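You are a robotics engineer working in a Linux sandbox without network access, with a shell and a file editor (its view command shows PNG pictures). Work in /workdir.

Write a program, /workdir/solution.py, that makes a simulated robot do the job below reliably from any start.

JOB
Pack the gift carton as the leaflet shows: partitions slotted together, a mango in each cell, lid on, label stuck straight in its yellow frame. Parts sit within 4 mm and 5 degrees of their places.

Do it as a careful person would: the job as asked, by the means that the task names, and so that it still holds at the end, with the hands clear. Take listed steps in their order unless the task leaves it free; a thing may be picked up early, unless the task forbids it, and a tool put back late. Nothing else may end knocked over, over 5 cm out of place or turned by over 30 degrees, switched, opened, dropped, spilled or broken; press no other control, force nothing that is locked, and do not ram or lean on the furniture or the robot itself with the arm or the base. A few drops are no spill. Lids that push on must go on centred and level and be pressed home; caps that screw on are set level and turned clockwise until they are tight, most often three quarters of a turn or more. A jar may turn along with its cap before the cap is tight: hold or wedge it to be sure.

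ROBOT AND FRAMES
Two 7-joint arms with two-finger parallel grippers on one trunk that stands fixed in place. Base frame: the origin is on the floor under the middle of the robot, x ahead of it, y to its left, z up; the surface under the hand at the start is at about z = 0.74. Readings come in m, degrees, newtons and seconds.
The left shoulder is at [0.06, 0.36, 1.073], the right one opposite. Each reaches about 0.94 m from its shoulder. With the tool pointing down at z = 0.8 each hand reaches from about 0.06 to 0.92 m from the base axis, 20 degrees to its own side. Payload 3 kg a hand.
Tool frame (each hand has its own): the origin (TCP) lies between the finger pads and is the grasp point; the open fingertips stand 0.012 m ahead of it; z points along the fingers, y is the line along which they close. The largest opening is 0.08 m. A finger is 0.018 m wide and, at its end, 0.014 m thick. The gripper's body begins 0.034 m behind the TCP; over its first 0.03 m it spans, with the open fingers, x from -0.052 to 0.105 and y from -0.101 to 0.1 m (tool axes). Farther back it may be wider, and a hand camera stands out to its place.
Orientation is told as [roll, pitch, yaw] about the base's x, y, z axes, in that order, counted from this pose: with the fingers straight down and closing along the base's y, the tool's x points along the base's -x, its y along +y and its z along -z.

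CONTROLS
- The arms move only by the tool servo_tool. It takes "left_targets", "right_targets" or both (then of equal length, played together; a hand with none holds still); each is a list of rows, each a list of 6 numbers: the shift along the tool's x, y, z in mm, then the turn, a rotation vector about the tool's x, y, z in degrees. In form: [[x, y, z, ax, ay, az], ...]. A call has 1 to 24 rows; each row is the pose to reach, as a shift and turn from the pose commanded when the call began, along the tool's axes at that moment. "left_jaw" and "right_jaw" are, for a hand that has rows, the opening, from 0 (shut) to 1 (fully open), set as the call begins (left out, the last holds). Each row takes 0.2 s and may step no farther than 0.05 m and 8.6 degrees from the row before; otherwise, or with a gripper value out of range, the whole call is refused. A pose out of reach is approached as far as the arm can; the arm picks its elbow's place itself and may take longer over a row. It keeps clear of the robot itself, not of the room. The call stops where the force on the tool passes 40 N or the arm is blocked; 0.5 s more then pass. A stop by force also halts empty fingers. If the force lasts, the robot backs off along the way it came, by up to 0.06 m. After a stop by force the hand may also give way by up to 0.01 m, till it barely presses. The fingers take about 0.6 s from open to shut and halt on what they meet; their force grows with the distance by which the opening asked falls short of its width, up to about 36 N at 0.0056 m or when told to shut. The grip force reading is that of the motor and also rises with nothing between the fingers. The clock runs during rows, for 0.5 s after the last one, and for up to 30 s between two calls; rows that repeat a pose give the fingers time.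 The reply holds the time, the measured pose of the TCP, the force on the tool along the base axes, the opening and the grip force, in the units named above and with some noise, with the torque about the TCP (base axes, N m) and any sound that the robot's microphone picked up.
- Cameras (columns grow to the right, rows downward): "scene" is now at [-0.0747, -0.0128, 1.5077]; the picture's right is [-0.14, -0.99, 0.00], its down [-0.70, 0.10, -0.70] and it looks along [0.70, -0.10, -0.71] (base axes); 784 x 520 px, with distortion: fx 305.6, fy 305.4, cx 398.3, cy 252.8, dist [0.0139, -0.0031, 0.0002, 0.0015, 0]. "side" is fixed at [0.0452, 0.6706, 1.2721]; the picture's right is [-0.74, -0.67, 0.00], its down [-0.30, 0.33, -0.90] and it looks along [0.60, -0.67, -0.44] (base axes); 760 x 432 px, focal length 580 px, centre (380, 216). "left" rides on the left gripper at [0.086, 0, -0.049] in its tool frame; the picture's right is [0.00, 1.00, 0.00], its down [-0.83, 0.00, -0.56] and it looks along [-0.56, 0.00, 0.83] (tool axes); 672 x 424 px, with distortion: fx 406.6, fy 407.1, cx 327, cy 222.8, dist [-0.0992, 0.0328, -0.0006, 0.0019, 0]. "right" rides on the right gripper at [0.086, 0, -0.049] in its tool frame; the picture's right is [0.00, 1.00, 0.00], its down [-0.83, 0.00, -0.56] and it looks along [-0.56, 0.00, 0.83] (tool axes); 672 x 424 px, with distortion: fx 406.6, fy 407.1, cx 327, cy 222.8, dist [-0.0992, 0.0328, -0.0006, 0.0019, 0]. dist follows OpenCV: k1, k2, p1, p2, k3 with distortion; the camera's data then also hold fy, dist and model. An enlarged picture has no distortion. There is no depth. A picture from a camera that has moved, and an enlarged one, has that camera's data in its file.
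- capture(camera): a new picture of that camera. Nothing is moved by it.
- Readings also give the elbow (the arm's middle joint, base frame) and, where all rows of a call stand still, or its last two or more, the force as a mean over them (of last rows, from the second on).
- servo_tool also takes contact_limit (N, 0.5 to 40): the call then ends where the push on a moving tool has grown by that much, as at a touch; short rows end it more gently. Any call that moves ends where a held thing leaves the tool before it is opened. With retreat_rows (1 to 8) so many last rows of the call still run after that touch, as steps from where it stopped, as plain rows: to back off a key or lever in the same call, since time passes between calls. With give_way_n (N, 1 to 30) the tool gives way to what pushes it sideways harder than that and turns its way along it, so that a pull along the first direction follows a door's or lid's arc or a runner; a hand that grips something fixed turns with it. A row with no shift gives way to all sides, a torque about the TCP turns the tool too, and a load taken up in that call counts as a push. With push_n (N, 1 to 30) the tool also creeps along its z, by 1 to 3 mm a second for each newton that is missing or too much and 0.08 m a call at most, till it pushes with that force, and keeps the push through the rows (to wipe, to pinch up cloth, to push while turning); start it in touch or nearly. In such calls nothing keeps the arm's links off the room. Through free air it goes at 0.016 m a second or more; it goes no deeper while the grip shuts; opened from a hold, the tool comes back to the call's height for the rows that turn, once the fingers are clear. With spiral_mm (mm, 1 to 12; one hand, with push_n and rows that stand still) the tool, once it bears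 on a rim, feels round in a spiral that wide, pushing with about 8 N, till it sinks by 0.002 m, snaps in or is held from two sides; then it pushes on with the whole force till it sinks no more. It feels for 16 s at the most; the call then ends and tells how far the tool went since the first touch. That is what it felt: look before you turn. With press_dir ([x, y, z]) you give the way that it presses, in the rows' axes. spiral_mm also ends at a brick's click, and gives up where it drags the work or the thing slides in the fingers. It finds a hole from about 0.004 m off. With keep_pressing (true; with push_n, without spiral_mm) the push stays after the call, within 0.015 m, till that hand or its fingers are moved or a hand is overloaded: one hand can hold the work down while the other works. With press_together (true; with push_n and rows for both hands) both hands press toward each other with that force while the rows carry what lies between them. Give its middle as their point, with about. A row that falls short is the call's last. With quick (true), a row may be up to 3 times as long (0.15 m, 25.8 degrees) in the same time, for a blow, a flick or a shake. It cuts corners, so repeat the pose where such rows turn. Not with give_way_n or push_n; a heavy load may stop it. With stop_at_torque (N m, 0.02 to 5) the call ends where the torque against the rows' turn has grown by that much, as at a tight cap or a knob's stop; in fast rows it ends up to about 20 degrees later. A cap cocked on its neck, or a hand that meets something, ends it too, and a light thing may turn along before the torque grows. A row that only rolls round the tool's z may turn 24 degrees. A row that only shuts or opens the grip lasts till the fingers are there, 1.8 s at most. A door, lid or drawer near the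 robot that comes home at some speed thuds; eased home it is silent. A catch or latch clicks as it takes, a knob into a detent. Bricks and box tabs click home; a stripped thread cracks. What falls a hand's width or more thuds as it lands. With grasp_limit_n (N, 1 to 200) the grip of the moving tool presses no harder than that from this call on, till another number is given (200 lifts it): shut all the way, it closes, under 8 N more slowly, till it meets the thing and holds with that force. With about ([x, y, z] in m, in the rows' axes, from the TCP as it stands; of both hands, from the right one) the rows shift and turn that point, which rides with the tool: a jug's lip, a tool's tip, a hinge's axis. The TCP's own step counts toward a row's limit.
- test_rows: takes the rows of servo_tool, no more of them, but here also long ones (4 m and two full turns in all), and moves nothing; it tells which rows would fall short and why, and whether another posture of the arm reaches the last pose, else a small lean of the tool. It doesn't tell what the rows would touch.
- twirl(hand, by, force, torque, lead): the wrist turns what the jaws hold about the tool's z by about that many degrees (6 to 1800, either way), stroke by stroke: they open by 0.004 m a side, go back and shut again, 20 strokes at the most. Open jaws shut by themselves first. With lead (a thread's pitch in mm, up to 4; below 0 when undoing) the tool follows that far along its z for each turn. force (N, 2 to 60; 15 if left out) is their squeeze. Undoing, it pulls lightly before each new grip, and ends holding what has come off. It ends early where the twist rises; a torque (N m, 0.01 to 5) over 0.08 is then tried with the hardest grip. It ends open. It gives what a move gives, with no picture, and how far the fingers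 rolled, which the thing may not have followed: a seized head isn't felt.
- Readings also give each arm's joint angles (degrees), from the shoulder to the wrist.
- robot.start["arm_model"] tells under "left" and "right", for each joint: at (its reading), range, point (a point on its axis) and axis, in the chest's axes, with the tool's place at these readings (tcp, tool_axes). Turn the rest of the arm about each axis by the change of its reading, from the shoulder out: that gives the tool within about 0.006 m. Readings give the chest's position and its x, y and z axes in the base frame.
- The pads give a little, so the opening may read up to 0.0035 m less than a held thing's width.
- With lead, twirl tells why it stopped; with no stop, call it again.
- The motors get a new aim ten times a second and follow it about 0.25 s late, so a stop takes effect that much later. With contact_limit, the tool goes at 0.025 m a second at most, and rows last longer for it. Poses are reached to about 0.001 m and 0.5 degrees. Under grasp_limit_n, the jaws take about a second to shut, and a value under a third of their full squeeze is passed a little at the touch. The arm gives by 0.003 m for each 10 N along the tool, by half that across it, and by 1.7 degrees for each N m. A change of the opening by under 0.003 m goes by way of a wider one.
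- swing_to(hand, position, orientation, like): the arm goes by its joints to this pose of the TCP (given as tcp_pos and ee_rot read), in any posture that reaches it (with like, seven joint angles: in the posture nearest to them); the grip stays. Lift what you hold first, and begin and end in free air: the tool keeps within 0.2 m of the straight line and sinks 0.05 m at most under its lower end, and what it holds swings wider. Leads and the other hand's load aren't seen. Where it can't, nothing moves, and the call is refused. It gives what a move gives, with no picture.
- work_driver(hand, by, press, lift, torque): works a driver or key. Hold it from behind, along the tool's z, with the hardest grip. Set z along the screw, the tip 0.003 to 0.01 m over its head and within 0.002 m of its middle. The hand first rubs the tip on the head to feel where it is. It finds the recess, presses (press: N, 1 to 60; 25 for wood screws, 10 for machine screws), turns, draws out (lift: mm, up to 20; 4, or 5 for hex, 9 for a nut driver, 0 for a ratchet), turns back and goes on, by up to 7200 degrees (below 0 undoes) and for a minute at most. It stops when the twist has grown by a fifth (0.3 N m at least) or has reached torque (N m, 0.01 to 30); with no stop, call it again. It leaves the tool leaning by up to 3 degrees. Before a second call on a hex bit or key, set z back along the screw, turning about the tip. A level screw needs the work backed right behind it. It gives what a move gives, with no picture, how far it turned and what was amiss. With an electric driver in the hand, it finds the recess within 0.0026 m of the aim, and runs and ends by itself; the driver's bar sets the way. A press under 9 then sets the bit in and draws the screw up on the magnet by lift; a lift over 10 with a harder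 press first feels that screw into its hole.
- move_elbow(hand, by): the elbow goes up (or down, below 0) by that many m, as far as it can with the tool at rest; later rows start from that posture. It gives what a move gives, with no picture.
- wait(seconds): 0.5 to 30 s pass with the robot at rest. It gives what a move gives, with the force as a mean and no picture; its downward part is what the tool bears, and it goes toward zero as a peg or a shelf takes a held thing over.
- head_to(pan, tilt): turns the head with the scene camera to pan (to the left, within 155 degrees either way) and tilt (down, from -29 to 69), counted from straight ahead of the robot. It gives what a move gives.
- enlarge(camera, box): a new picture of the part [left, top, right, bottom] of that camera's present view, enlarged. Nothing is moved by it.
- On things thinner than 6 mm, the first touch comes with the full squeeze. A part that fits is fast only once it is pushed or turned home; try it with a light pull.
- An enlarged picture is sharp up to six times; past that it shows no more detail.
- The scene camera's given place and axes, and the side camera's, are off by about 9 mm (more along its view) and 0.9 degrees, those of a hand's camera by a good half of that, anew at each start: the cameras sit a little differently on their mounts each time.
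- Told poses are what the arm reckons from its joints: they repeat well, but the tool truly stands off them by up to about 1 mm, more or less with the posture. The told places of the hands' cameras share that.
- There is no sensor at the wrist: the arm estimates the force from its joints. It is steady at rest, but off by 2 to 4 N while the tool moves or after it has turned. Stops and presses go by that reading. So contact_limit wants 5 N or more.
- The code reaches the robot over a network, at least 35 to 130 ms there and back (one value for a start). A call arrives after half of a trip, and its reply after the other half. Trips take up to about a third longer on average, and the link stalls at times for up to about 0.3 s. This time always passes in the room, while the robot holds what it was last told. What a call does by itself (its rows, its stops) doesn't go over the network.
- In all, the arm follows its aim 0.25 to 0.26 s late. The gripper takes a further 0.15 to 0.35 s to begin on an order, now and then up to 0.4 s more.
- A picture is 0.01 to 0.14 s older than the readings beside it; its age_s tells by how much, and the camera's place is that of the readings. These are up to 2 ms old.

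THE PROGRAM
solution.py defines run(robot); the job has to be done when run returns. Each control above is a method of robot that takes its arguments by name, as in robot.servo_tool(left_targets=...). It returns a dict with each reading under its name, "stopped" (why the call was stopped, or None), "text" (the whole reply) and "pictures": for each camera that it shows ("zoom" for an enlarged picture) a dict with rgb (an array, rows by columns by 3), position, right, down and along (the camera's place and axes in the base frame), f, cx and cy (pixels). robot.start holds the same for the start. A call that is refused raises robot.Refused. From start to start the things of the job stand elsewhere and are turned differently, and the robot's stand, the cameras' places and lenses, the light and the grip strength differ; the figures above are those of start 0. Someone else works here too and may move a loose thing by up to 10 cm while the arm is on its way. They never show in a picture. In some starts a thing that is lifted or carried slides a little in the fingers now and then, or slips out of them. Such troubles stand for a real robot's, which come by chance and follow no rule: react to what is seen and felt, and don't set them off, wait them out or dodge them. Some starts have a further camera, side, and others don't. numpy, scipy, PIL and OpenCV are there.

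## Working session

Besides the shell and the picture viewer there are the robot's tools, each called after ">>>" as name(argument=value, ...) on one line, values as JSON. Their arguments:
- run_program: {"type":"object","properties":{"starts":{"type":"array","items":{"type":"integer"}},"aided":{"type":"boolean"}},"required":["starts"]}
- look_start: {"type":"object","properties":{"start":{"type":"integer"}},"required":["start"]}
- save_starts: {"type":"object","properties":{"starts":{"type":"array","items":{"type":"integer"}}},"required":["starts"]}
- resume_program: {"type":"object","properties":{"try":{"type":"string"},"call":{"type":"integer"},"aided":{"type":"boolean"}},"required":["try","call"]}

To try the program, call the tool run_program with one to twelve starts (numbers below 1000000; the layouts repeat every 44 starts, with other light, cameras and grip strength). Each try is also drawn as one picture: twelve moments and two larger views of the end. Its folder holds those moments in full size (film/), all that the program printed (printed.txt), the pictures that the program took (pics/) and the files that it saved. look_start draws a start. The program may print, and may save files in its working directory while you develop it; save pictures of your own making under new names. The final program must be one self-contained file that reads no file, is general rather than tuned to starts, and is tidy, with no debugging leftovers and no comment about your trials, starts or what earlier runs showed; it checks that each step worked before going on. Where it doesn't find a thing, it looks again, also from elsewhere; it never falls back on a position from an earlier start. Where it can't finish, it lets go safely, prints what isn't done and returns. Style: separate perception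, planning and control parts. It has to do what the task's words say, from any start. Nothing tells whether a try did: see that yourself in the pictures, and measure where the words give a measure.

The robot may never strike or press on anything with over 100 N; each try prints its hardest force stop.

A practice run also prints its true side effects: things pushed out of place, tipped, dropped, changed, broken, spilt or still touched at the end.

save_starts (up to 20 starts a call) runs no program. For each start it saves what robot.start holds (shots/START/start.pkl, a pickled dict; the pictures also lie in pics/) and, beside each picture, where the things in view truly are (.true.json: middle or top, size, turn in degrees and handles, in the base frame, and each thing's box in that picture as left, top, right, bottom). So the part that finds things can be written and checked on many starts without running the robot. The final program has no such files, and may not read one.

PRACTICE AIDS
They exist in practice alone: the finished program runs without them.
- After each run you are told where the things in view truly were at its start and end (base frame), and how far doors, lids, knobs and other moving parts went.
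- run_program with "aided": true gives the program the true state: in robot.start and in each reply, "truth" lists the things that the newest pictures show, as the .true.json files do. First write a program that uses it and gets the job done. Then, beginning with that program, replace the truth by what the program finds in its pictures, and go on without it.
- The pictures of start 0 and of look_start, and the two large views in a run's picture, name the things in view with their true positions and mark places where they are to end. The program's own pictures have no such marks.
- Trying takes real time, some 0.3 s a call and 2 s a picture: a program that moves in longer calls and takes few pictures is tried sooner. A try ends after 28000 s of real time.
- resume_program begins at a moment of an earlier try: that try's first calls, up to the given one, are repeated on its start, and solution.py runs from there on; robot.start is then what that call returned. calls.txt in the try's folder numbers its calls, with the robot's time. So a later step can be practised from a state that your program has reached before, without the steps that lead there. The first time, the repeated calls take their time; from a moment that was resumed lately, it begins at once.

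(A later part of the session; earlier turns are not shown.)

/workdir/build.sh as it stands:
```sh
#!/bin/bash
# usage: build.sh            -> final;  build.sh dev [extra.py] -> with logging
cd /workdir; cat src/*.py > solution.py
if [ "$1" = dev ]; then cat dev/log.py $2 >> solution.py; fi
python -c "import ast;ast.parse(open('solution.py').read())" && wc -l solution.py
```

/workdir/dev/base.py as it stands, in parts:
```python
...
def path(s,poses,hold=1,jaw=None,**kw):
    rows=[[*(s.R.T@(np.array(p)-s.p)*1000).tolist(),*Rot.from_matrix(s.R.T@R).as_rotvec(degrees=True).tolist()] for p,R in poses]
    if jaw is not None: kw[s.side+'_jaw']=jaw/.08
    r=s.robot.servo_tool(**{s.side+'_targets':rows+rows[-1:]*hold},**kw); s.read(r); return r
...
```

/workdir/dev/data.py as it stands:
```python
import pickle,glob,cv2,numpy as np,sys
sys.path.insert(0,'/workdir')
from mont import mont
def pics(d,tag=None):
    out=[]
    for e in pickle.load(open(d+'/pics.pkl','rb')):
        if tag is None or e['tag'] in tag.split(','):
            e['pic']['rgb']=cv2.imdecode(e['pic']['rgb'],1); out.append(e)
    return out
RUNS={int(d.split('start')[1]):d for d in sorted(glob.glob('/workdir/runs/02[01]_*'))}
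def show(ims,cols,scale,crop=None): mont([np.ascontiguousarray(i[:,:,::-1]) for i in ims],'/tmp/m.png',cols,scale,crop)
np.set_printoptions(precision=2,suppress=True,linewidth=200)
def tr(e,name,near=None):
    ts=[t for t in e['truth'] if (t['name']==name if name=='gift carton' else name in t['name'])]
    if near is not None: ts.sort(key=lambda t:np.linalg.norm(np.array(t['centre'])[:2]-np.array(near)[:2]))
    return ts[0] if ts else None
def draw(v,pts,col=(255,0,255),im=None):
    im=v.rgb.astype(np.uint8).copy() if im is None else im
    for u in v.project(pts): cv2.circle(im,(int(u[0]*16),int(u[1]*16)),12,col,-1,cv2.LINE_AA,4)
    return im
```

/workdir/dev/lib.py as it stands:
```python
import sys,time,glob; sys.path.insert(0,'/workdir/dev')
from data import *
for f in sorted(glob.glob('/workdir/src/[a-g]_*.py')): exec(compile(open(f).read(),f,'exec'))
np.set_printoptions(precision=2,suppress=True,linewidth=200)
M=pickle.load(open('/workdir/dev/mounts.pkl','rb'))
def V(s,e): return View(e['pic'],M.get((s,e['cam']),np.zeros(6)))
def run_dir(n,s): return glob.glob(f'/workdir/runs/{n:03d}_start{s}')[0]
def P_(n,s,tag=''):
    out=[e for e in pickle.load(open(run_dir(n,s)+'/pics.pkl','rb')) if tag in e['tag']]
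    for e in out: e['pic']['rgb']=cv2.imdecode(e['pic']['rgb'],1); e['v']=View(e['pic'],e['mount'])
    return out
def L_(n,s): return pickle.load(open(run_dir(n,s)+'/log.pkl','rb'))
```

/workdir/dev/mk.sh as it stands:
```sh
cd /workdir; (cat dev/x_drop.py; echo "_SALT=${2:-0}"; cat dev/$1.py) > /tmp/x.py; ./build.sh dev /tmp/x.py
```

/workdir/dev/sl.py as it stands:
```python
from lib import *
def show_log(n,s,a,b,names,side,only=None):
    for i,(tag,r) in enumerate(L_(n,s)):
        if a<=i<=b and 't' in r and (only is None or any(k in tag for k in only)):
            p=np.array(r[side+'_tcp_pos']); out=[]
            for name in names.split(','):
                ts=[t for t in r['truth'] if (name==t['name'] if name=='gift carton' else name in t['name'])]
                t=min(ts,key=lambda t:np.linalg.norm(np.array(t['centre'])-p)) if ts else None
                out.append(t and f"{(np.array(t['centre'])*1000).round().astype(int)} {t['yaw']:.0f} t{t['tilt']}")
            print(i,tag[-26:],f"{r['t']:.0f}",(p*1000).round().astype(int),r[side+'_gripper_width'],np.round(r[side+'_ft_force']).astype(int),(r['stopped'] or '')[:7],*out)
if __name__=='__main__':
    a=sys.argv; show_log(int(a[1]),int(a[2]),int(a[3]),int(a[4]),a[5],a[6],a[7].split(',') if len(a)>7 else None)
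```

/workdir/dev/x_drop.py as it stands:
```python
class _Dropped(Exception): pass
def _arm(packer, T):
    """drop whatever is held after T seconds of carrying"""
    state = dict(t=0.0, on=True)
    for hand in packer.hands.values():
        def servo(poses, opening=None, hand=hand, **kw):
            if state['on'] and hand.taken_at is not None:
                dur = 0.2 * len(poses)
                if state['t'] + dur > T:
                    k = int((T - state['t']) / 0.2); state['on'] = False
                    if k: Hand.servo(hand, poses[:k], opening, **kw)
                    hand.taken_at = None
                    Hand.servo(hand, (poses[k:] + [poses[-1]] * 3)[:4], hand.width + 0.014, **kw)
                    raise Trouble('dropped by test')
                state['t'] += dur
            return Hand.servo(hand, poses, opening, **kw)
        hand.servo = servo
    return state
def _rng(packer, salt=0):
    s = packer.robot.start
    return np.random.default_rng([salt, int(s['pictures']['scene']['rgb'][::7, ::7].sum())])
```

```bash
cd /workdir; cat src/d_stray.py; bash dev/mk.sh x_part 0
```

```text
def straight_edges(view):
    """Lines of sight through both ends of each long straight edge in the picture."""
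    lens = np.array([[view.focal[0], 0, view.centre[0]], [0, view.focal[1], view.centre[1]], [0, 0, 1]])
    light = cv2.undistort(np.sqrt(view.red / view.red.max()) * 255, lens, view.distortion)
    ends = cv2.createLineSegmentDetector(quant=1.0).detect(light.astype(np.uint8))[0]
    ends = np.zeros((0, 2, 2)) if ends is None else ends.reshape(-1, 2, 2)
    ends = ends[np.linalg.norm(ends[:, 0] - ends[:, 1], axis=1) > 45]
    return np.dstack([(ends - view.centre) / view.focal, np.ones(ends.shape[:2])]) @ view.camera.axes.T


def edges_in_space(views):
    """End points of the edges, not too steep and low over the table, that two of the views may share."""
    found = []
    for pair in itertools.combinations([(view.camera.at, straight_edges(view)) for view in views], 2):
        (eye, sights), (other_eye, other_sights) = pair
        sights, other_sights = np.broadcast_arrays(sights[:, None], other_sights[None])
        plane, other_plane = (unit(np.cross(s[..., 0, :], s[..., 1, :])) for s in (sights, other_sights))
        way = np.cross(plane, other_plane)
        ends = np.concatenate([
            a + s * ((p @ (b - a))[..., None] / np.einsum("...ij,...j->...i", s, p))[..., None]
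            for a, b, s, p in ((eye, other_eye, sights, other_plane), (other_eye, eye, other_sights, plane))], 2)
        along = np.einsum("...ij,...j->...i", ends, unit(way))
        shared = (np.minimum(along[..., :2].max(-1), along[..., 2:].max(-1))
                  - np.maximum(along[..., :2].min(-1), along[..., 2:].min(-1)))
        keep = ((np.linalg.norm(way, axis=-1) > 0.15) & (np.abs(unit(way)[..., 2]) < 0.6) & (shared > 0.04)
                & (np.ptp(along, axis=-1) < TWO_SLOT + 0.01)
                & np.all((ends[..., 2] > TABLE_Z - 0.004) & (ends[..., 2] < RIM_Z + 0.07), -1))
        found += [points[[np.argmin(order), np.argmax(order)]] for points, order in zip(ends[keep], along[keep])]
    return np.reshape(found, (-1, 2, 3))


class EdgeEvidence:
    """How well lines in space lie on edges, of either sense, in several views; known lines count as unseen."""

    def __init__(self, views, known):
        self.views, self.tensors = views, []
        for view in views:
            light = cv2.GaussianBlur(np.log(view.rgb + 15), (0, 0), 0.9)
            down, right = np.gradient(light, axis=(0, 1))
            unknown = np.ones(view.red.shape, np.uint8)
            for start, end in known:
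                pixels = view.project(np.linspace(start, end, 12))
                cv2.polylines(unknown, [np.round(pixels).astype(np.int32)], False, 0, 8)
            products = [(a * b).mean(-1) * unknown for a, b in ((right, right), (right, down), (down, down))]
            tensor = cv2.GaussianBlur(np.dstack(products), (0, 0), 1.3)
            tensor[unknown == 0] = math.nan
            self.tensors.append(tensor)

    def support(self, starts, ends, count):
        """From 0 to 1 for each line."""
        points = starts[:, None] + (ends - starts)[:, None] * np.linspace(0.02, 0.98, count)[:, None]
        scores = []
        for view, tensor in zip(self.views, self.tensors):
            pixels = view.project(points)
            x, y = np.moveaxis(unit(np.gradient(pixels, axis=1) + 1e-9), -1, 0)
            xx, xy, yy = np.moveaxis(sample(tensor, pixels), -1, 0)
            across, along = y * y * xx - 2 * x * y * xy + x * x * yy, x * x * xx + 2 * x * y * xy + y * y * yy
            step = np.maximum(np.sqrt(np.abs(across)) - 1.5 * np.sqrt(np.abs(along)), 0)
            scores.append(np.nan_to_num(step / (step + 0.015), nan=0.25))
        return np.mean(scores, (0, 2))

    def of_cards(self, middles, axes, length):
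        """The support of each card's four edges; its x runs along it and its z across."""
        along, across = axes[..., 0] * length / 2, axes[..., 2] * PARTITION_HEIGHT / 2
        long, short = ([self.support(middles + side * out - half, middles + side * out + half, count)
                        for side in (1, -1)] for out, half, count in ((across, along, 24), (along, across, 6)))
        return 0.6 * np.sqrt(np.prod(long, 0)) + 0.2 * np.sum(short, 0)


def cards_on_edge(edge, length):
    """Middles and axes of the cards, rolled every way, that have this piece of line in a long edge."""
    along = unit(edge[1] - edge[0])
    level = unit(np.cross(UP, along))
    spare = max(0.0, length - np.linalg.norm(edge[1] - edge[0])) / 2
    rolls, shifts = (grid.reshape(-1, 1) for grid in np.meshgrid(
        np.radians(np.arange(0, 360, 6)), np.linspace(-spare, spare, 2 * math.ceil(spare / 0.012) + 1)))
    across = np.cos(rolls) * level + np.sin(rolls) * np.cross(along, level)
    axes = np.stack([np.broadcast_to(along, across.shape), np.cross(across, along), across], -1)
    return edge.mean(0) + shifts * along + across * PARTITION_HEIGHT / 2, axes


def settle_card(evidence, middle, axes, length):
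    """Shakes the card, less and less, toward the best support; returns its middle's pose and that support."""
    random = np.random.default_rng(0)
    for size in np.geomspace(1, 0.15, 10):
        changes = random.normal(size=(150, 6)) * size * [0.004, 0.001, 0.001, 3, 0.6, 0.6]
        scores = evidence.of_cards(middle + changes[:, :3] @ axes.T, axes @ turn(changes[:, 3:]), length)
        change = changes[np.argsort(scores)[-8:]].mean(0)
        middle, axes = middle + axes @ change[:3], axes @ turn(change[3:])
    return Pose(middle, axes), evidence.of_cards(middle[None], axes[None], length)[0]


def lies_on(edges, lines, tolerance):
    """For each edge, whether both its ends are that close to one of the lines."""
    gaps = np.linalg.norm(np.cross(edges[:, None] - lines[None, :, :1], unit(lines[:, 1:] - lines[:, :1])), axis=-1)
    return (gaps.max(-1) < tolerance).any(1)


def long_edges(top, length):
    return top.point([[[x * length / 2, 0, z] for x in (-1, 1)] for z in (0, -PARTITION_HEIGHT)])


def plain_card_share(views, top, length):
    """How much of a partition's face shows as plain brown card, in the views that face it."""
    face = top.point([[[x, 0, -z] for x in np.linspace(-0.45, 0.45, 16) * length] for z in (0.012, 0.026, 0.04)])
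    shares, weights = [], []
    for view in views:
        colours = sample(cv2.blur(view.rgb, (3, 3)), view.project(face)).reshape(-1, 3) + 1
        colours = colours[np.isfinite(colours[:, RED])]
        if len(colours):
            even = np.abs(np.log(colours[:, RED] / np.median(colours[:, RED]))) < 0.25
            shares.append(np.mean(is_brown(colours) & even))
            weights.append(len(colours) * unit(top.local(view.camera.at))[1] ** 2)
    return np.average(shares, weights=weights) if shares else 0.0


def slot_support(evidence, top, length):
    """How well the slots show where a partition of that length has them."""
    places, rise = ((-SLOT_OFFSET, SLOT_OFFSET), -0.014) if length == TWO_SLOT else ((0.0,), -0.038)
    flanks = np.array([[x + side * 0.002, 0, rise] for x in places for side in (1, -1)])
    return max(evidence.support(*(top.point(flanks + [shift, 0, z]) for z in (-0.009, 0.009)), 6).mean()
               for shift in np.linspace(-0.004, 0.004, 9))


def rests_on_table(top, length):
    return TABLE_Z - 0.006 < long_edges(top, length)[..., 2].min() < RIM_Z + 0.01


def find_fallen_partition(views, length, walls):
    """Pose of the top's middle of a partition that lies or leans anyhow, or None.

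    walls are the top edges of what is known to stand there.
    """
    feet = walls * [1, 1, 0] + UP * (BOARD_Z + FLOOR_Z) / 2
    evidence, edges = EdgeEvidence(views, [*walls, *feet]), edges_in_space(views)
    support = evidence.support(edges[:, 0], edges[:, 1], 16) if len(edges) else np.zeros(0)
    edges = edges[np.argsort(-support)][:np.sum(support > 0.4)]
    to_top = Pose.level(UP * PARTITION_HEIGHT / 2)
    guesses = []
    while len(edges):
        middles, axes = cards_on_edge(edges[0], length)
        scores = evidence.of_cards(middles, axes, length)
        for best in np.argsort(-scores)[:20:4]:
            card = Pose(middles[best], axes[best])
            if rests_on_table(card.then(to_top), length):
                guesses.append((scores[best] * plain_card_share(views, card.then(to_top), length), card))
        edges = edges[~lies_on(edges, edges[:1], 0.003)]
    found, tried = [], []
    for score, card in sorted(guesses, key=lambda guess: -guess[0]):
        if score > 0.25 and len(tried) < 8 and all(np.linalg.norm(card.at - other) > 0.015 for other in tried):
            tried.append(card.at)
            card, outline = settle_card(evidence, *card, length)
            tops = [card.nudged([0, 0, 0, flip, 0, 0]).then(to_top) for flip in (0, 180)]
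            slots = [slot_support(evidence, top, length) + 0.1 * top.axes[2, 2] for top in tops]
            top = tops[np.argmax(slots)]
            if rests_on_table(top, length) and outline > 0.45:
                found.append((outline * plain_card_share(views, top, length) * (0.5 + np.ptp(slots)), top))
    if globals().get('DEBUG'): return found
    score, top = max(found, key=lambda candidate: candidate[0], default=(0, None))
    return top if score > 0.3 else None
1865 solution.py
```

>>> run_program(starts=[5,24,30,1,14,50], aided=true)

```text
start 5: the program ran to its end; ended at 533 s after 283 calls; force stops 0; side effects: none; picture: runs/035_start5/film.png
truly, at the start (base frame, m): two-slot partition middle [0.695, 0.055, 0.774], turned 0.0 degrees; one-slot partition middle [0.695, 0.09, 0.774], turned 0.0 degrees; one-slot partition middle [0.695, 0.125, 0.774], turned 0.0 degrees; gift mango middle [0.585, 0.195, 0.773], turned 2.0 degrees; gift mango middle [0.586, 0.294, 0.773], turned 175.0 degrees; gift mango middle [0.7, 0.202, 0.772], turned -4.0 degrees; gift mango middle [0.703, 0.285, 0.773], turned 1.0 degrees; gift mango middle [0.821, 0.204, 0.773], turned -178.0 degrees; gift mango middle [0.82, 0.285, 0.773], turned -4.0 degrees; carton lid middle [0.557, -0.424, 0.774], turned -99.0 degrees; class label middle [0.847, -0.41, 0.808], turned -90.0 degrees; folded orange t-shirt middle [0.694, 0.507, 0.769], turned -89.0 degrees; folded orange t-shirt middle [0.688, 0.513, 0.75], turned -91.0 degrees; gift carton middle [0.695, -0.11, 0.779], turned -90.0 degrees; gift carton board middle [0.695, -0.11, 0.774], turned -90.0 degrees
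truly, at the end (base frame, m): two-slot partition middle [0.692, -0.11, 0.778], turned 0.0 degrees; one-slot partition middle [0.733, -0.11, 0.778], turned -90.0 degrees; one-slot partition middle [0.65, -0.109, 0.778], turned 90.0 degrees; gift mango middle [0.585, 0.195, 0.773], turned 2.0 degrees; gift mango middle [0.586, 0.294, 0.773], turned 175.0 degrees; gift mango middle [0.7, 0.202, 0.772], turned -4.0 degrees; gift mango middle [0.703, 0.285, 0.773], turned 1.0 degrees; gift mango middle [0.821, 0.204, 0.773], turned -178.0 degrees; gift mango middle [0.82, 0.285, 0.773], turned -4.0 degrees; carton lid middle [0.557, -0.424, 0.774], turned -99.0 degrees; class label middle [0.847, -0.41, 0.808], turned -90.0 degrees; gift carton middle [0.692, -0.11, 0.779], turned -90.0 degrees; gift carton board middle [0.695, -0.11, 0.774], turned -90.0 degrees; folded orange t-shirt middle [0.694, 0.507, 0.769], turned -89.0 degrees; folded orange t-shirt middle [0.688, 0.513, 0.75], turned -91.0 degrees; gift carton leaflet middle [0.992, -0.107, 0.873], turned -91.0 degrees
None T3.9: dropped by test
stray [ 699. -108.  810.] 0 tilt 13 pitch 13
grab left 0.066 0.019 0.0
OK 111
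0.0415 T1.3: dropped by test
stray [693.  64. 765.] 0 tilt 85 pitch 0
shove [-0.08  0.    0.  ]
stray [634.  63. 763.] 179 tilt 89 pitch 6
grab left 0.014 0.068 0.052
OK 192
-0.0415 T1.5: dropped by test
stray [695.  99. 764.] 180 tilt 86 pitch 0
shove [-0.08  0.    0.  ]
stray [655.  97. 765.] 180 tilt 90 pitch 0
shove [-0.08   0.001  0.   ]
stray [603.  96. 765.] 179 tilt 88 pitch -9
grab left 0.045 0.068 0.052
OK 284

start 24: the program ran to its end; ended at 295 s after 169 calls; force stops 0; side effects: none; picture: runs/035_start24/film.png
truly, at the start (base frame, m): two-slot partition middle [0.695, 0.205, 0.774], turned 0.0 degrees; one-slot partition middle [0.695, 0.24, 0.774], turned 0.0 degrees; one-slot partition middle [0.695, 0.275, 0.774], turned 0.0 degrees; gift mango middle [0.585, 0.345, 0.773], turned 2.0 degrees; gift mango middle [0.586, 0.444, 0.773], turned 175.0 degrees; gift mango middle [0.7, 0.352, 0.772], turned -4.0 degrees; gift mango middle [0.703, 0.435, 0.773], turned 1.0 degrees; gift mango middle [0.821, 0.355, 0.773], turned -178.0 degrees; gift mango middle [0.82, 0.436, 0.773], turned -4.0 degrees; carton lid middle [0.603, -0.346, 0.773], turned -87.0 degrees; class label middle [0.847, -0.26, 0.808], turned -90.0 degrees; gift carton middle [0.695, 0.04, 0.779], turned -90.0 degrees; gift carton board middle [0.695, 0.04, 0.774], turned -90.0 degrees
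truly, at the end (base frame, m): two-slot partition middle [0.694, 0.04, 0.778], turned 0.0 degrees; one-slot partition middle [0.735, 0.04, 0.778], turned -90.0 degrees; one-slot partition middle [0.652, 0.04, 0.778], turned -90.0 degrees; gift mango middle [0.585, 0.345, 0.773], turned 2.0 degrees; gift mango middle [0.586, 0.444, 0.773], turned 175.0 degrees; gift mango middle [0.7, 0.352, 0.772], turned -4.0 degrees; gift mango middle [0.703, 0.435, 0.773], turned 1.0 degrees; gift mango middle [0.821, 0.355, 0.773], turned -178.0 degrees; gift mango middle [0.82, 0.436, 0.773], turned -4.0 degrees; carton lid middle [0.603, -0.346, 0.773], turned -87.0 degrees; class label middle [0.847, -0.26, 0.808], turned -90.0 degrees; gift carton middle [0.694, 0.041, 0.779], turned -90.0 degrees; gift carton board middle [0.695, 0.04, 0.774], turned -90.0 degrees; gift carton leaflet middle [0.991, -0.016, 0.873], turned -91.0 degrees
None T1.1: dropped by test
OK 67
0.0415 T3.1: dropped by test
stray [705.  80. 810.] 116 tilt 90 pitch 2
grab left 0.075 0.068 0.052
OK 131
-0.0415 T0.9: dropped by test
OK 170

start 30: the program ran to its end; ended at 397 s after 215 calls; force stops 0; side effects: none; picture: runs/035_start30/film.png
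truly, at the start (base frame, m): two-slot partition middle [0.695, 0.055, 0.774], turned 0.0 degrees; one-slot partition middle [0.695, 0.09, 0.774], turned 0.0 degrees; one-slot partition middle [0.695, 0.125, 0.774], turned 0.0 degrees; gift mango middle [0.585, 0.195, 0.773], turned 2.0 degrees; gift mango middle [0.586, 0.294, 0.773], turned 175.0 degrees; gift mango middle [0.7, 0.202, 0.772], turned -4.0 degrees; gift mango middle [0.703, 0.285, 0.773], turned 1.0 degrees; gift mango middle [0.821, 0.204, 0.773], turned -178.0 degrees; gift mango middle [0.82, 0.285, 0.773], turned -4.0 degrees; carton lid middle [0.637, -0.456, 0.774], turned 10.0 degrees; class label middle [0.847, -0.41, 0.808], turned -90.0 degrees; gift carton middle [0.695, -0.11, 0.779], turned -90.0 degrees; gift carton board middle [0.695, -0.11, 0.774], turned -90.0 degrees; folded orange t-shirt middle [0.694, 0.507, 0.769], turned -89.0 degrees; folded orange t-shirt middle [0.688, 0.513, 0.75], turned -91.0 degrees; gift carton leaflet middle [0.988, -0.171, 0.873], turned -91.0 degrees
truly, at the end (base frame, m): two-slot partition middle [0.696, -0.115, 0.778], turned 0.0 degrees; one-slot partition middle [0.737, -0.114, 0.778], turned 90.0 degrees; one-slot partition middle [0.654, -0.115, 0.778], turned -90.0 degrees; gift mango middle [0.585, 0.195, 0.773], turned 2.0 degrees; gift mango middle [0.586, 0.294, 0.773], turned 175.0 degrees; gift mango middle [0.7, 0.202, 0.772], turned -4.0 degrees; gift mango middle [0.703, 0.285, 0.773], turned 1.0 degrees; gift mango middle [0.821, 0.204, 0.773], turned -178.0 degrees; gift mango middle [0.82, 0.285, 0.773], turned -4.0 degrees; carton lid middle [0.637, -0.456, 0.774], turned 10.0 degrees; class label middle [0.847,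 -0.41, 0.808], turned -90.0 degrees; gift carton middle [0.695, -0.114, 0.779], turned -90.0 degrees; gift carton board middle [0.695, -0.11, 0.774], turned -90.0 degrees; folded orange t-shirt middle [0.694, 0.507, 0.769], turned -89.0 degrees; folded orange t-shirt middle [0.688, 0.513, 0.75], turned -91.0 degrees; gift carton leaflet middle [0.988, -0.171, 0.873], turned -91.0 degrees
None T3.5: dropped by test
stray [ 700. -108.  808.] -180 tilt 14 pitch -14
grab left 0.066 0.019 0.0
OK 89
0.0415 T4.2: dropped by test
stray [ 737. -121.  806.] -90 tilt 15 pitch 15
grab right 0.066 0.019 0.0
OK 151
-0.0415 T2.4: dropped by test
stray [662.  -5. 812.] 119 tilt 92 pitch 4
grab left 0.045 0.068 0.052
OK 216

start 1: the program ran to its end; ended at 387 s after 215 calls; force stops 0; side effects: none; picture: runs/035_start1/film.png
truly, at the start (base frame, m): two-slot partition middle [0.645, 0.105, 0.774], turned 0.0 degrees; one-slot partition middle [0.645, 0.14, 0.774], turned 0.0 degrees; one-slot partition middle [0.645, 0.175, 0.774], turned 0.0 degrees; gift mango middle [0.535, 0.245, 0.773], turned 2.0 degrees; gift mango middle [0.536, 0.344, 0.773], turned 175.0 degrees; gift mango middle [0.65, 0.252, 0.772], turned -4.0 degrees; gift mango middle [0.653, 0.335, 0.773], turned 1.0 degrees; gift mango middle [0.771, 0.255, 0.773], turned -178.0 degrees; gift mango middle [0.77, 0.336, 0.773], turned -4.0 degrees; carton lid middle [0.569, -0.405, 0.774], turned -30.0 degrees; class label middle [0.797, -0.36, 0.808], turned -90.0 degrees; gift carton middle [0.645, -0.06, 0.779], turned -90.0 degrees; gift carton board middle [0.645, -0.06, 0.774], turned -90.0 degrees
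truly, at the end (base frame, m): two-slot partition middle [0.645, -0.058, 0.778], turned 0.0 degrees; one-slot partition middle [0.686, -0.058, 0.778], turned -90.0 degrees; one-slot partition middle [0.603, -0.057, 0.778], turned -90.0 degrees; gift mango middle [0.535, 0.245, 0.773], turned 2.0 degrees; gift mango middle [0.536, 0.344, 0.773], turned 175.0 degrees; gift mango middle [0.65, 0.252, 0.772], turned -4.0 degrees; gift mango middle [0.653, 0.335, 0.773], turned 1.0 degrees; gift mango middle [0.771, 0.255, 0.773], turned -178.0 degrees; gift mango middle [0.77, 0.336, 0.773], turned -4.0 degrees; carton lid middle [0.569, -0.405, 0.774], turned -30.0 degrees; class label middle [0.797, -0.36, 0.808], turned -90.0 degrees; gift carton middle [0.645, -0.058, 0.779], turned -90.0 degrees; gift carton board middle [0.645, -0.06, 0.774], turned -90.0 degrees; folded orange t-shirt middle [0.643, 0.558, 0.769], turned -89.0 degrees; folded orange t-shirt middle [0.637, 0.563, 0.75], turned -91.0 degrees; gift carton leaflet middle [0.943, -0.06, 0.873], turned -91.0 degrees
None T2.6: dropped by test
stray [636. -56. 806.] -180 tilt 14 pitch 14
grab left 0.066 0.019 0.0
OK 85
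0.0415 T1.0: dropped by test
OK 123
-0.0415 T2.5: it slipped out of the fingers
-0.0415 T2.5: dropped by test
stray [633. 150. 765.] 180 tilt 86 pitch 0
shove [-0.08  0.    0.  ]
stray [582. 150. 764.] 179 tilt 88 pitch 6
grab left 0.014 0.068 0.052
OK 216

start 14: the program ran to its end; ended at 608 s after 284 calls; force stops 0; side effects: none; picture: runs/035_start14/film.png
truly, at the start (base frame, m): two-slot partition middle [0.645, 0.205, 0.774], turned 0.0 degrees; one-slot partition middle [0.645, 0.24, 0.774], turned 0.0 degrees; one-slot partition middle [0.645, 0.275, 0.774], turned 0.0 degrees; gift mango middle [0.535, 0.345, 0.773], turned 2.0 degrees; gift mango middle [0.536, 0.444, 0.773], turned 175.0 degrees; gift mango middle [0.65, 0.352, 0.772], turned -4.0 degrees; gift mango middle [0.653, 0.435, 0.773], turned 1.0 degrees; gift mango middle [0.771, 0.355, 0.773], turned -178.0 degrees; gift mango middle [0.77, 0.436, 0.773], turned -4.0 degrees; carton lid middle [0.64, -0.338, 0.774], turned -3.0 degrees; class label middle [0.797, -0.26, 0.808], turned -90.0 degrees; folded orange t-shirt middle [0.643, 0.658, 0.769], turned -89.0 degrees; folded orange t-shirt middle [0.637, 0.663, 0.75], turned -91.0 degrees; gift carton middle [0.645, 0.04, 0.779], turned -90.0 degrees; gift carton board middle [0.645, 0.04, 0.774], turned -90.0 degrees
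truly, at the end (base frame, m): two-slot partition middle [0.645, 0.037, 0.778], turned 1.0 degrees; one-slot partition middle [0.69, 0.211, 0.761], turned -12.0 degrees; one-slot partition middle [0.645, 0.275, 0.774], turned 0.0 degrees; gift mango middle [0.535, 0.345, 0.773], turned 2.0 degrees; gift mango middle [0.536, 0.444, 0.773], turned 175.0 degrees; gift mango middle [0.65, 0.352, 0.772], turned -4.0 degrees; gift mango middle [0.652, 0.435, 0.773], turned 1.0 degrees; gift mango middle [0.771, 0.355, 0.773], turned -178.0 degrees; gift mango middle [0.77, 0.436, 0.773], turned -4.0 degrees; carton lid middle [0.64, -0.338, 0.774], turned -3.0 degrees; class label middle [0.797, -0.26, 0.808], turned -90.0 degrees; folded orange t-shirt middle [0.643, 0.658, 0.769], turned -89.0 degrees; folded orange t-shirt middle [0.637, 0.663, 0.75], turned -91.0 degrees
None T1.5: dropped by test
stray [646. 221. 781.] -180 tilt 41 pitch -1
shove [-0.08 -0.    0.  ]
stray [589. 221. 779.] 180 tilt 43 pitch 4
grab left 0.04 0.037 0.0
OK 123
0.0415 T2.4: dropped by test
stray [701. 202. 765.] 165 tilt 94 pitch -7
shove [-0.077  0.021  0.   ]
stray [691. 206. 762.] 166 tilt 86 pitch -6
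shove [-0.078  0.019  0.   ]
stray [690. 208. 763.] 167 tilt 86 pitch -6
shove [-0.078  0.018  0.   ]
0.0415 T2.4: it stays hemmed in
stray [690. 209. 762.] 166 tilt 93 pitch -7
shove [-0.078  0.019  0.   ]
stray [690. 209. 762.] 167 tilt 85 pitch -6
shove [-0.078  0.019  0.   ]
stray [691. 208. 762.] 167 tilt 86 pitch -6
shove [-0.078  0.018  0.   ]
0.0415 T2.4: it stays hemmed in
stray [690. 210. 763.] 167 tilt 86 pitch -6
shove [-0.078  0.017  0.   ]
stray [690. 211. 762.] 168 tilt 85 pitch -6
shove [-0.078  0.017  0.   ]
stray [690. 211. 762.] 168 tilt 84 pitch -6
shove [-0.078  0.017  0.   ]
0.0415 T2.4: it stays hemmed in
FAILED 285

start 50: the program ran to its end; ended at 405 s after 218 calls; force stops 0; side effects: none; picture: runs/035_start50/film.png
truly, at the start (base frame, m): two-slot partition middle [0.645, 0.105, 0.774], turned 0.0 degrees; one-slot partition middle [0.645, 0.14, 0.774], turned 0.0 degrees; one-slot partition middle [0.645, 0.175, 0.774], turned 0.0 degrees; gift mango middle [0.535, 0.245, 0.773], turned 2.0 degrees; gift mango middle [0.536, 0.344, 0.773], turned 175.0 degrees; gift mango middle [0.65, 0.252, 0.772], turned -4.0 degrees; gift mango middle [0.653, 0.335, 0.773], turned 1.0 degrees; gift mango middle [0.771, 0.254, 0.773], turned -178.0 degrees; gift mango middle [0.77, 0.335, 0.773], turned -4.0 degrees; carton lid middle [0.515, -0.408, 0.774], turned 43.0 degrees; class label middle [0.797, -0.36, 0.808], turned -90.0 degrees; folded orange t-shirt middle [0.644, 0.557, 0.769], turned -89.0 degrees; gift carton middle [0.645, -0.06, 0.779], turned -90.0 degrees; folded orange t-shirt middle [0.638, 0.563, 0.75], turned -91.0 degrees; gift carton board middle [0.645, -0.06, 0.774], turned -90.0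 degrees; gift carton leaflet middle [0.944, -0.053, 0.873], turned -89.0 degrees
truly, at the end (base frame, m): two-slot partition middle [0.642, -0.062, 0.778], turned -180.0 degrees; one-slot partition middle [0.684, -0.062, 0.778], turned -90.0 degrees; one-slot partition middle [0.601, -0.062, 0.778], turned -90.0 degrees; gift mango middle [0.535, 0.245, 0.773], turned 2.0 degrees; gift mango middle [0.536, 0.344, 0.773], turned 175.0 degrees; gift mango middle [0.65, 0.252, 0.772], turned -4.0 degrees; gift mango middle [0.653, 0.335, 0.773], turned 1.0 degrees; gift mango middle [0.771, 0.254, 0.773], turned -178.0 degrees; gift mango middle [0.77, 0.335, 0.773], turned -4.0 degrees; carton lid middle [0.515, -0.408, 0.774], turned 43.0 degrees; class label middle [0.797, -0.36, 0.808], turned -90.0 degrees; gift carton middle [0.642, -0.062, 0.779], turned -90.0 degrees; gift carton board middle [0.645, -0.06, 0.774], turned -90.0 degrees; folded orange t-shirt middle [0.644, 0.557, 0.769], turned -89.0 degrees; folded orange t-shirt middle [0.638, 0.563, 0.75], turned -91.0 degrees; gift carton leaflet middle [0.944, -0.053, 0.873], turned -89.0 degrees
None T3.7: dropped by test
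stray [649. -58. 809.] 0 tilt 14 pitch 14
grab left 0.066 0.019 0.0
OK 89
0.0415 T1.2: dropped by test
OK 127
-0.0415 T1.3: dropped by test
stray [644. 193. 762.] 4 tilt 110 pitch -1
shove [-0.08  -0.006  0.   ]
stray [579. 193. 761.] -176 tilt 114 pitch 0
shove [-0.08  -0.005  0.   ]
stray [523. 188. 760.] 1 tilt 83 pitch 8
grab left 0.035 0.068 0.052
OK 219
```

```bash
cd /workdir/dev; cat > /tmp/a.py <<'E'
import sys; sys.path.insert(0,'/workdir/dev')
from lib import *
P=[e for e in P_(35,14,'survey')]
ims=[e['pic']['rgb'] for e in P[-5:]][:4]
show(ims,2,1)
E
python /tmp/a.py; python sl.py 35 14 135 200 "one-slot" left shove
```

```text
150 _partition/shove/travel/go 277 [827 165 915] 0.0 [1 2 0]  [702 202 762] -15 t88
151 _partition/shove/travel/go 279 [827 166 837] 0.0 [2 2 0]  [702 202 762] -15 t88
152 allen_partition/shove/feel 282 [827 166 785] 0.0 [ 0  0 -1]  [702 202 762] -15 t88
153 ake_fallen_partition/shove 284 [806 172 788] 0.0 [ 1 -1  1] stopped [690 207 763] -14 t89
154 en_partition/shove/rise/go 285 [806 172 914] 0.0 [0 0 1]  [690 207 761] -14 t89
165 _partition/shove/travel/go 311 [694 216 915] 0.0 [2 1 1]  [690 207 761] -14 t89
166 _partition/shove/travel/go 312 [694 216 825] 0.0 [1 2 3]  [690 207 761] -14 t89
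167 allen_partition/shove/feel 315 [693 217 776] 0.0 [0 0 1] stopped [690 207 761] -14 t90
168 ake_fallen_partition/shove 320 [618 235 768] 0.0 [ 6 -2  3]  [645 275 774] 0 t0
169 en_partition/shove/rise/go 322 [617 236 911] 0.0 [ 0  0 -2]  [645 275 774] 0 t0
180 _partition/shove/travel/go 349 [818 180 915] 0.0 [-2 -2 -2]  [690 208 761] -14 t89
181 _partition/shove/travel/go 351 [818 182 834] 0.0 [ 0 -2 -2]  [690 208 761] -14 t89
182 allen_partition/shove/feel 354 [819 180 780] 0.0 [-1 -2 -1]  [690 208 761] -14 t89
183 ake_fallen_partition/shove 355 [810 182 781] 0.0 [2 2 0] stopped [690 209 761] -14 t89
184 en_partition/shove/rise/go 357 [810 182 914] 0.0 [-1  3  2]  [690 209 761] -14 t89
199 _partition/shove/travel/go 395 [817 175 915] 0.0 [-1  1  0]  [690 209 761] -14 t89
200 _partition/shove/travel/go 397 [817 176 835] 0.0 [-1  2  0]  [690 209 761] -14 t89
```

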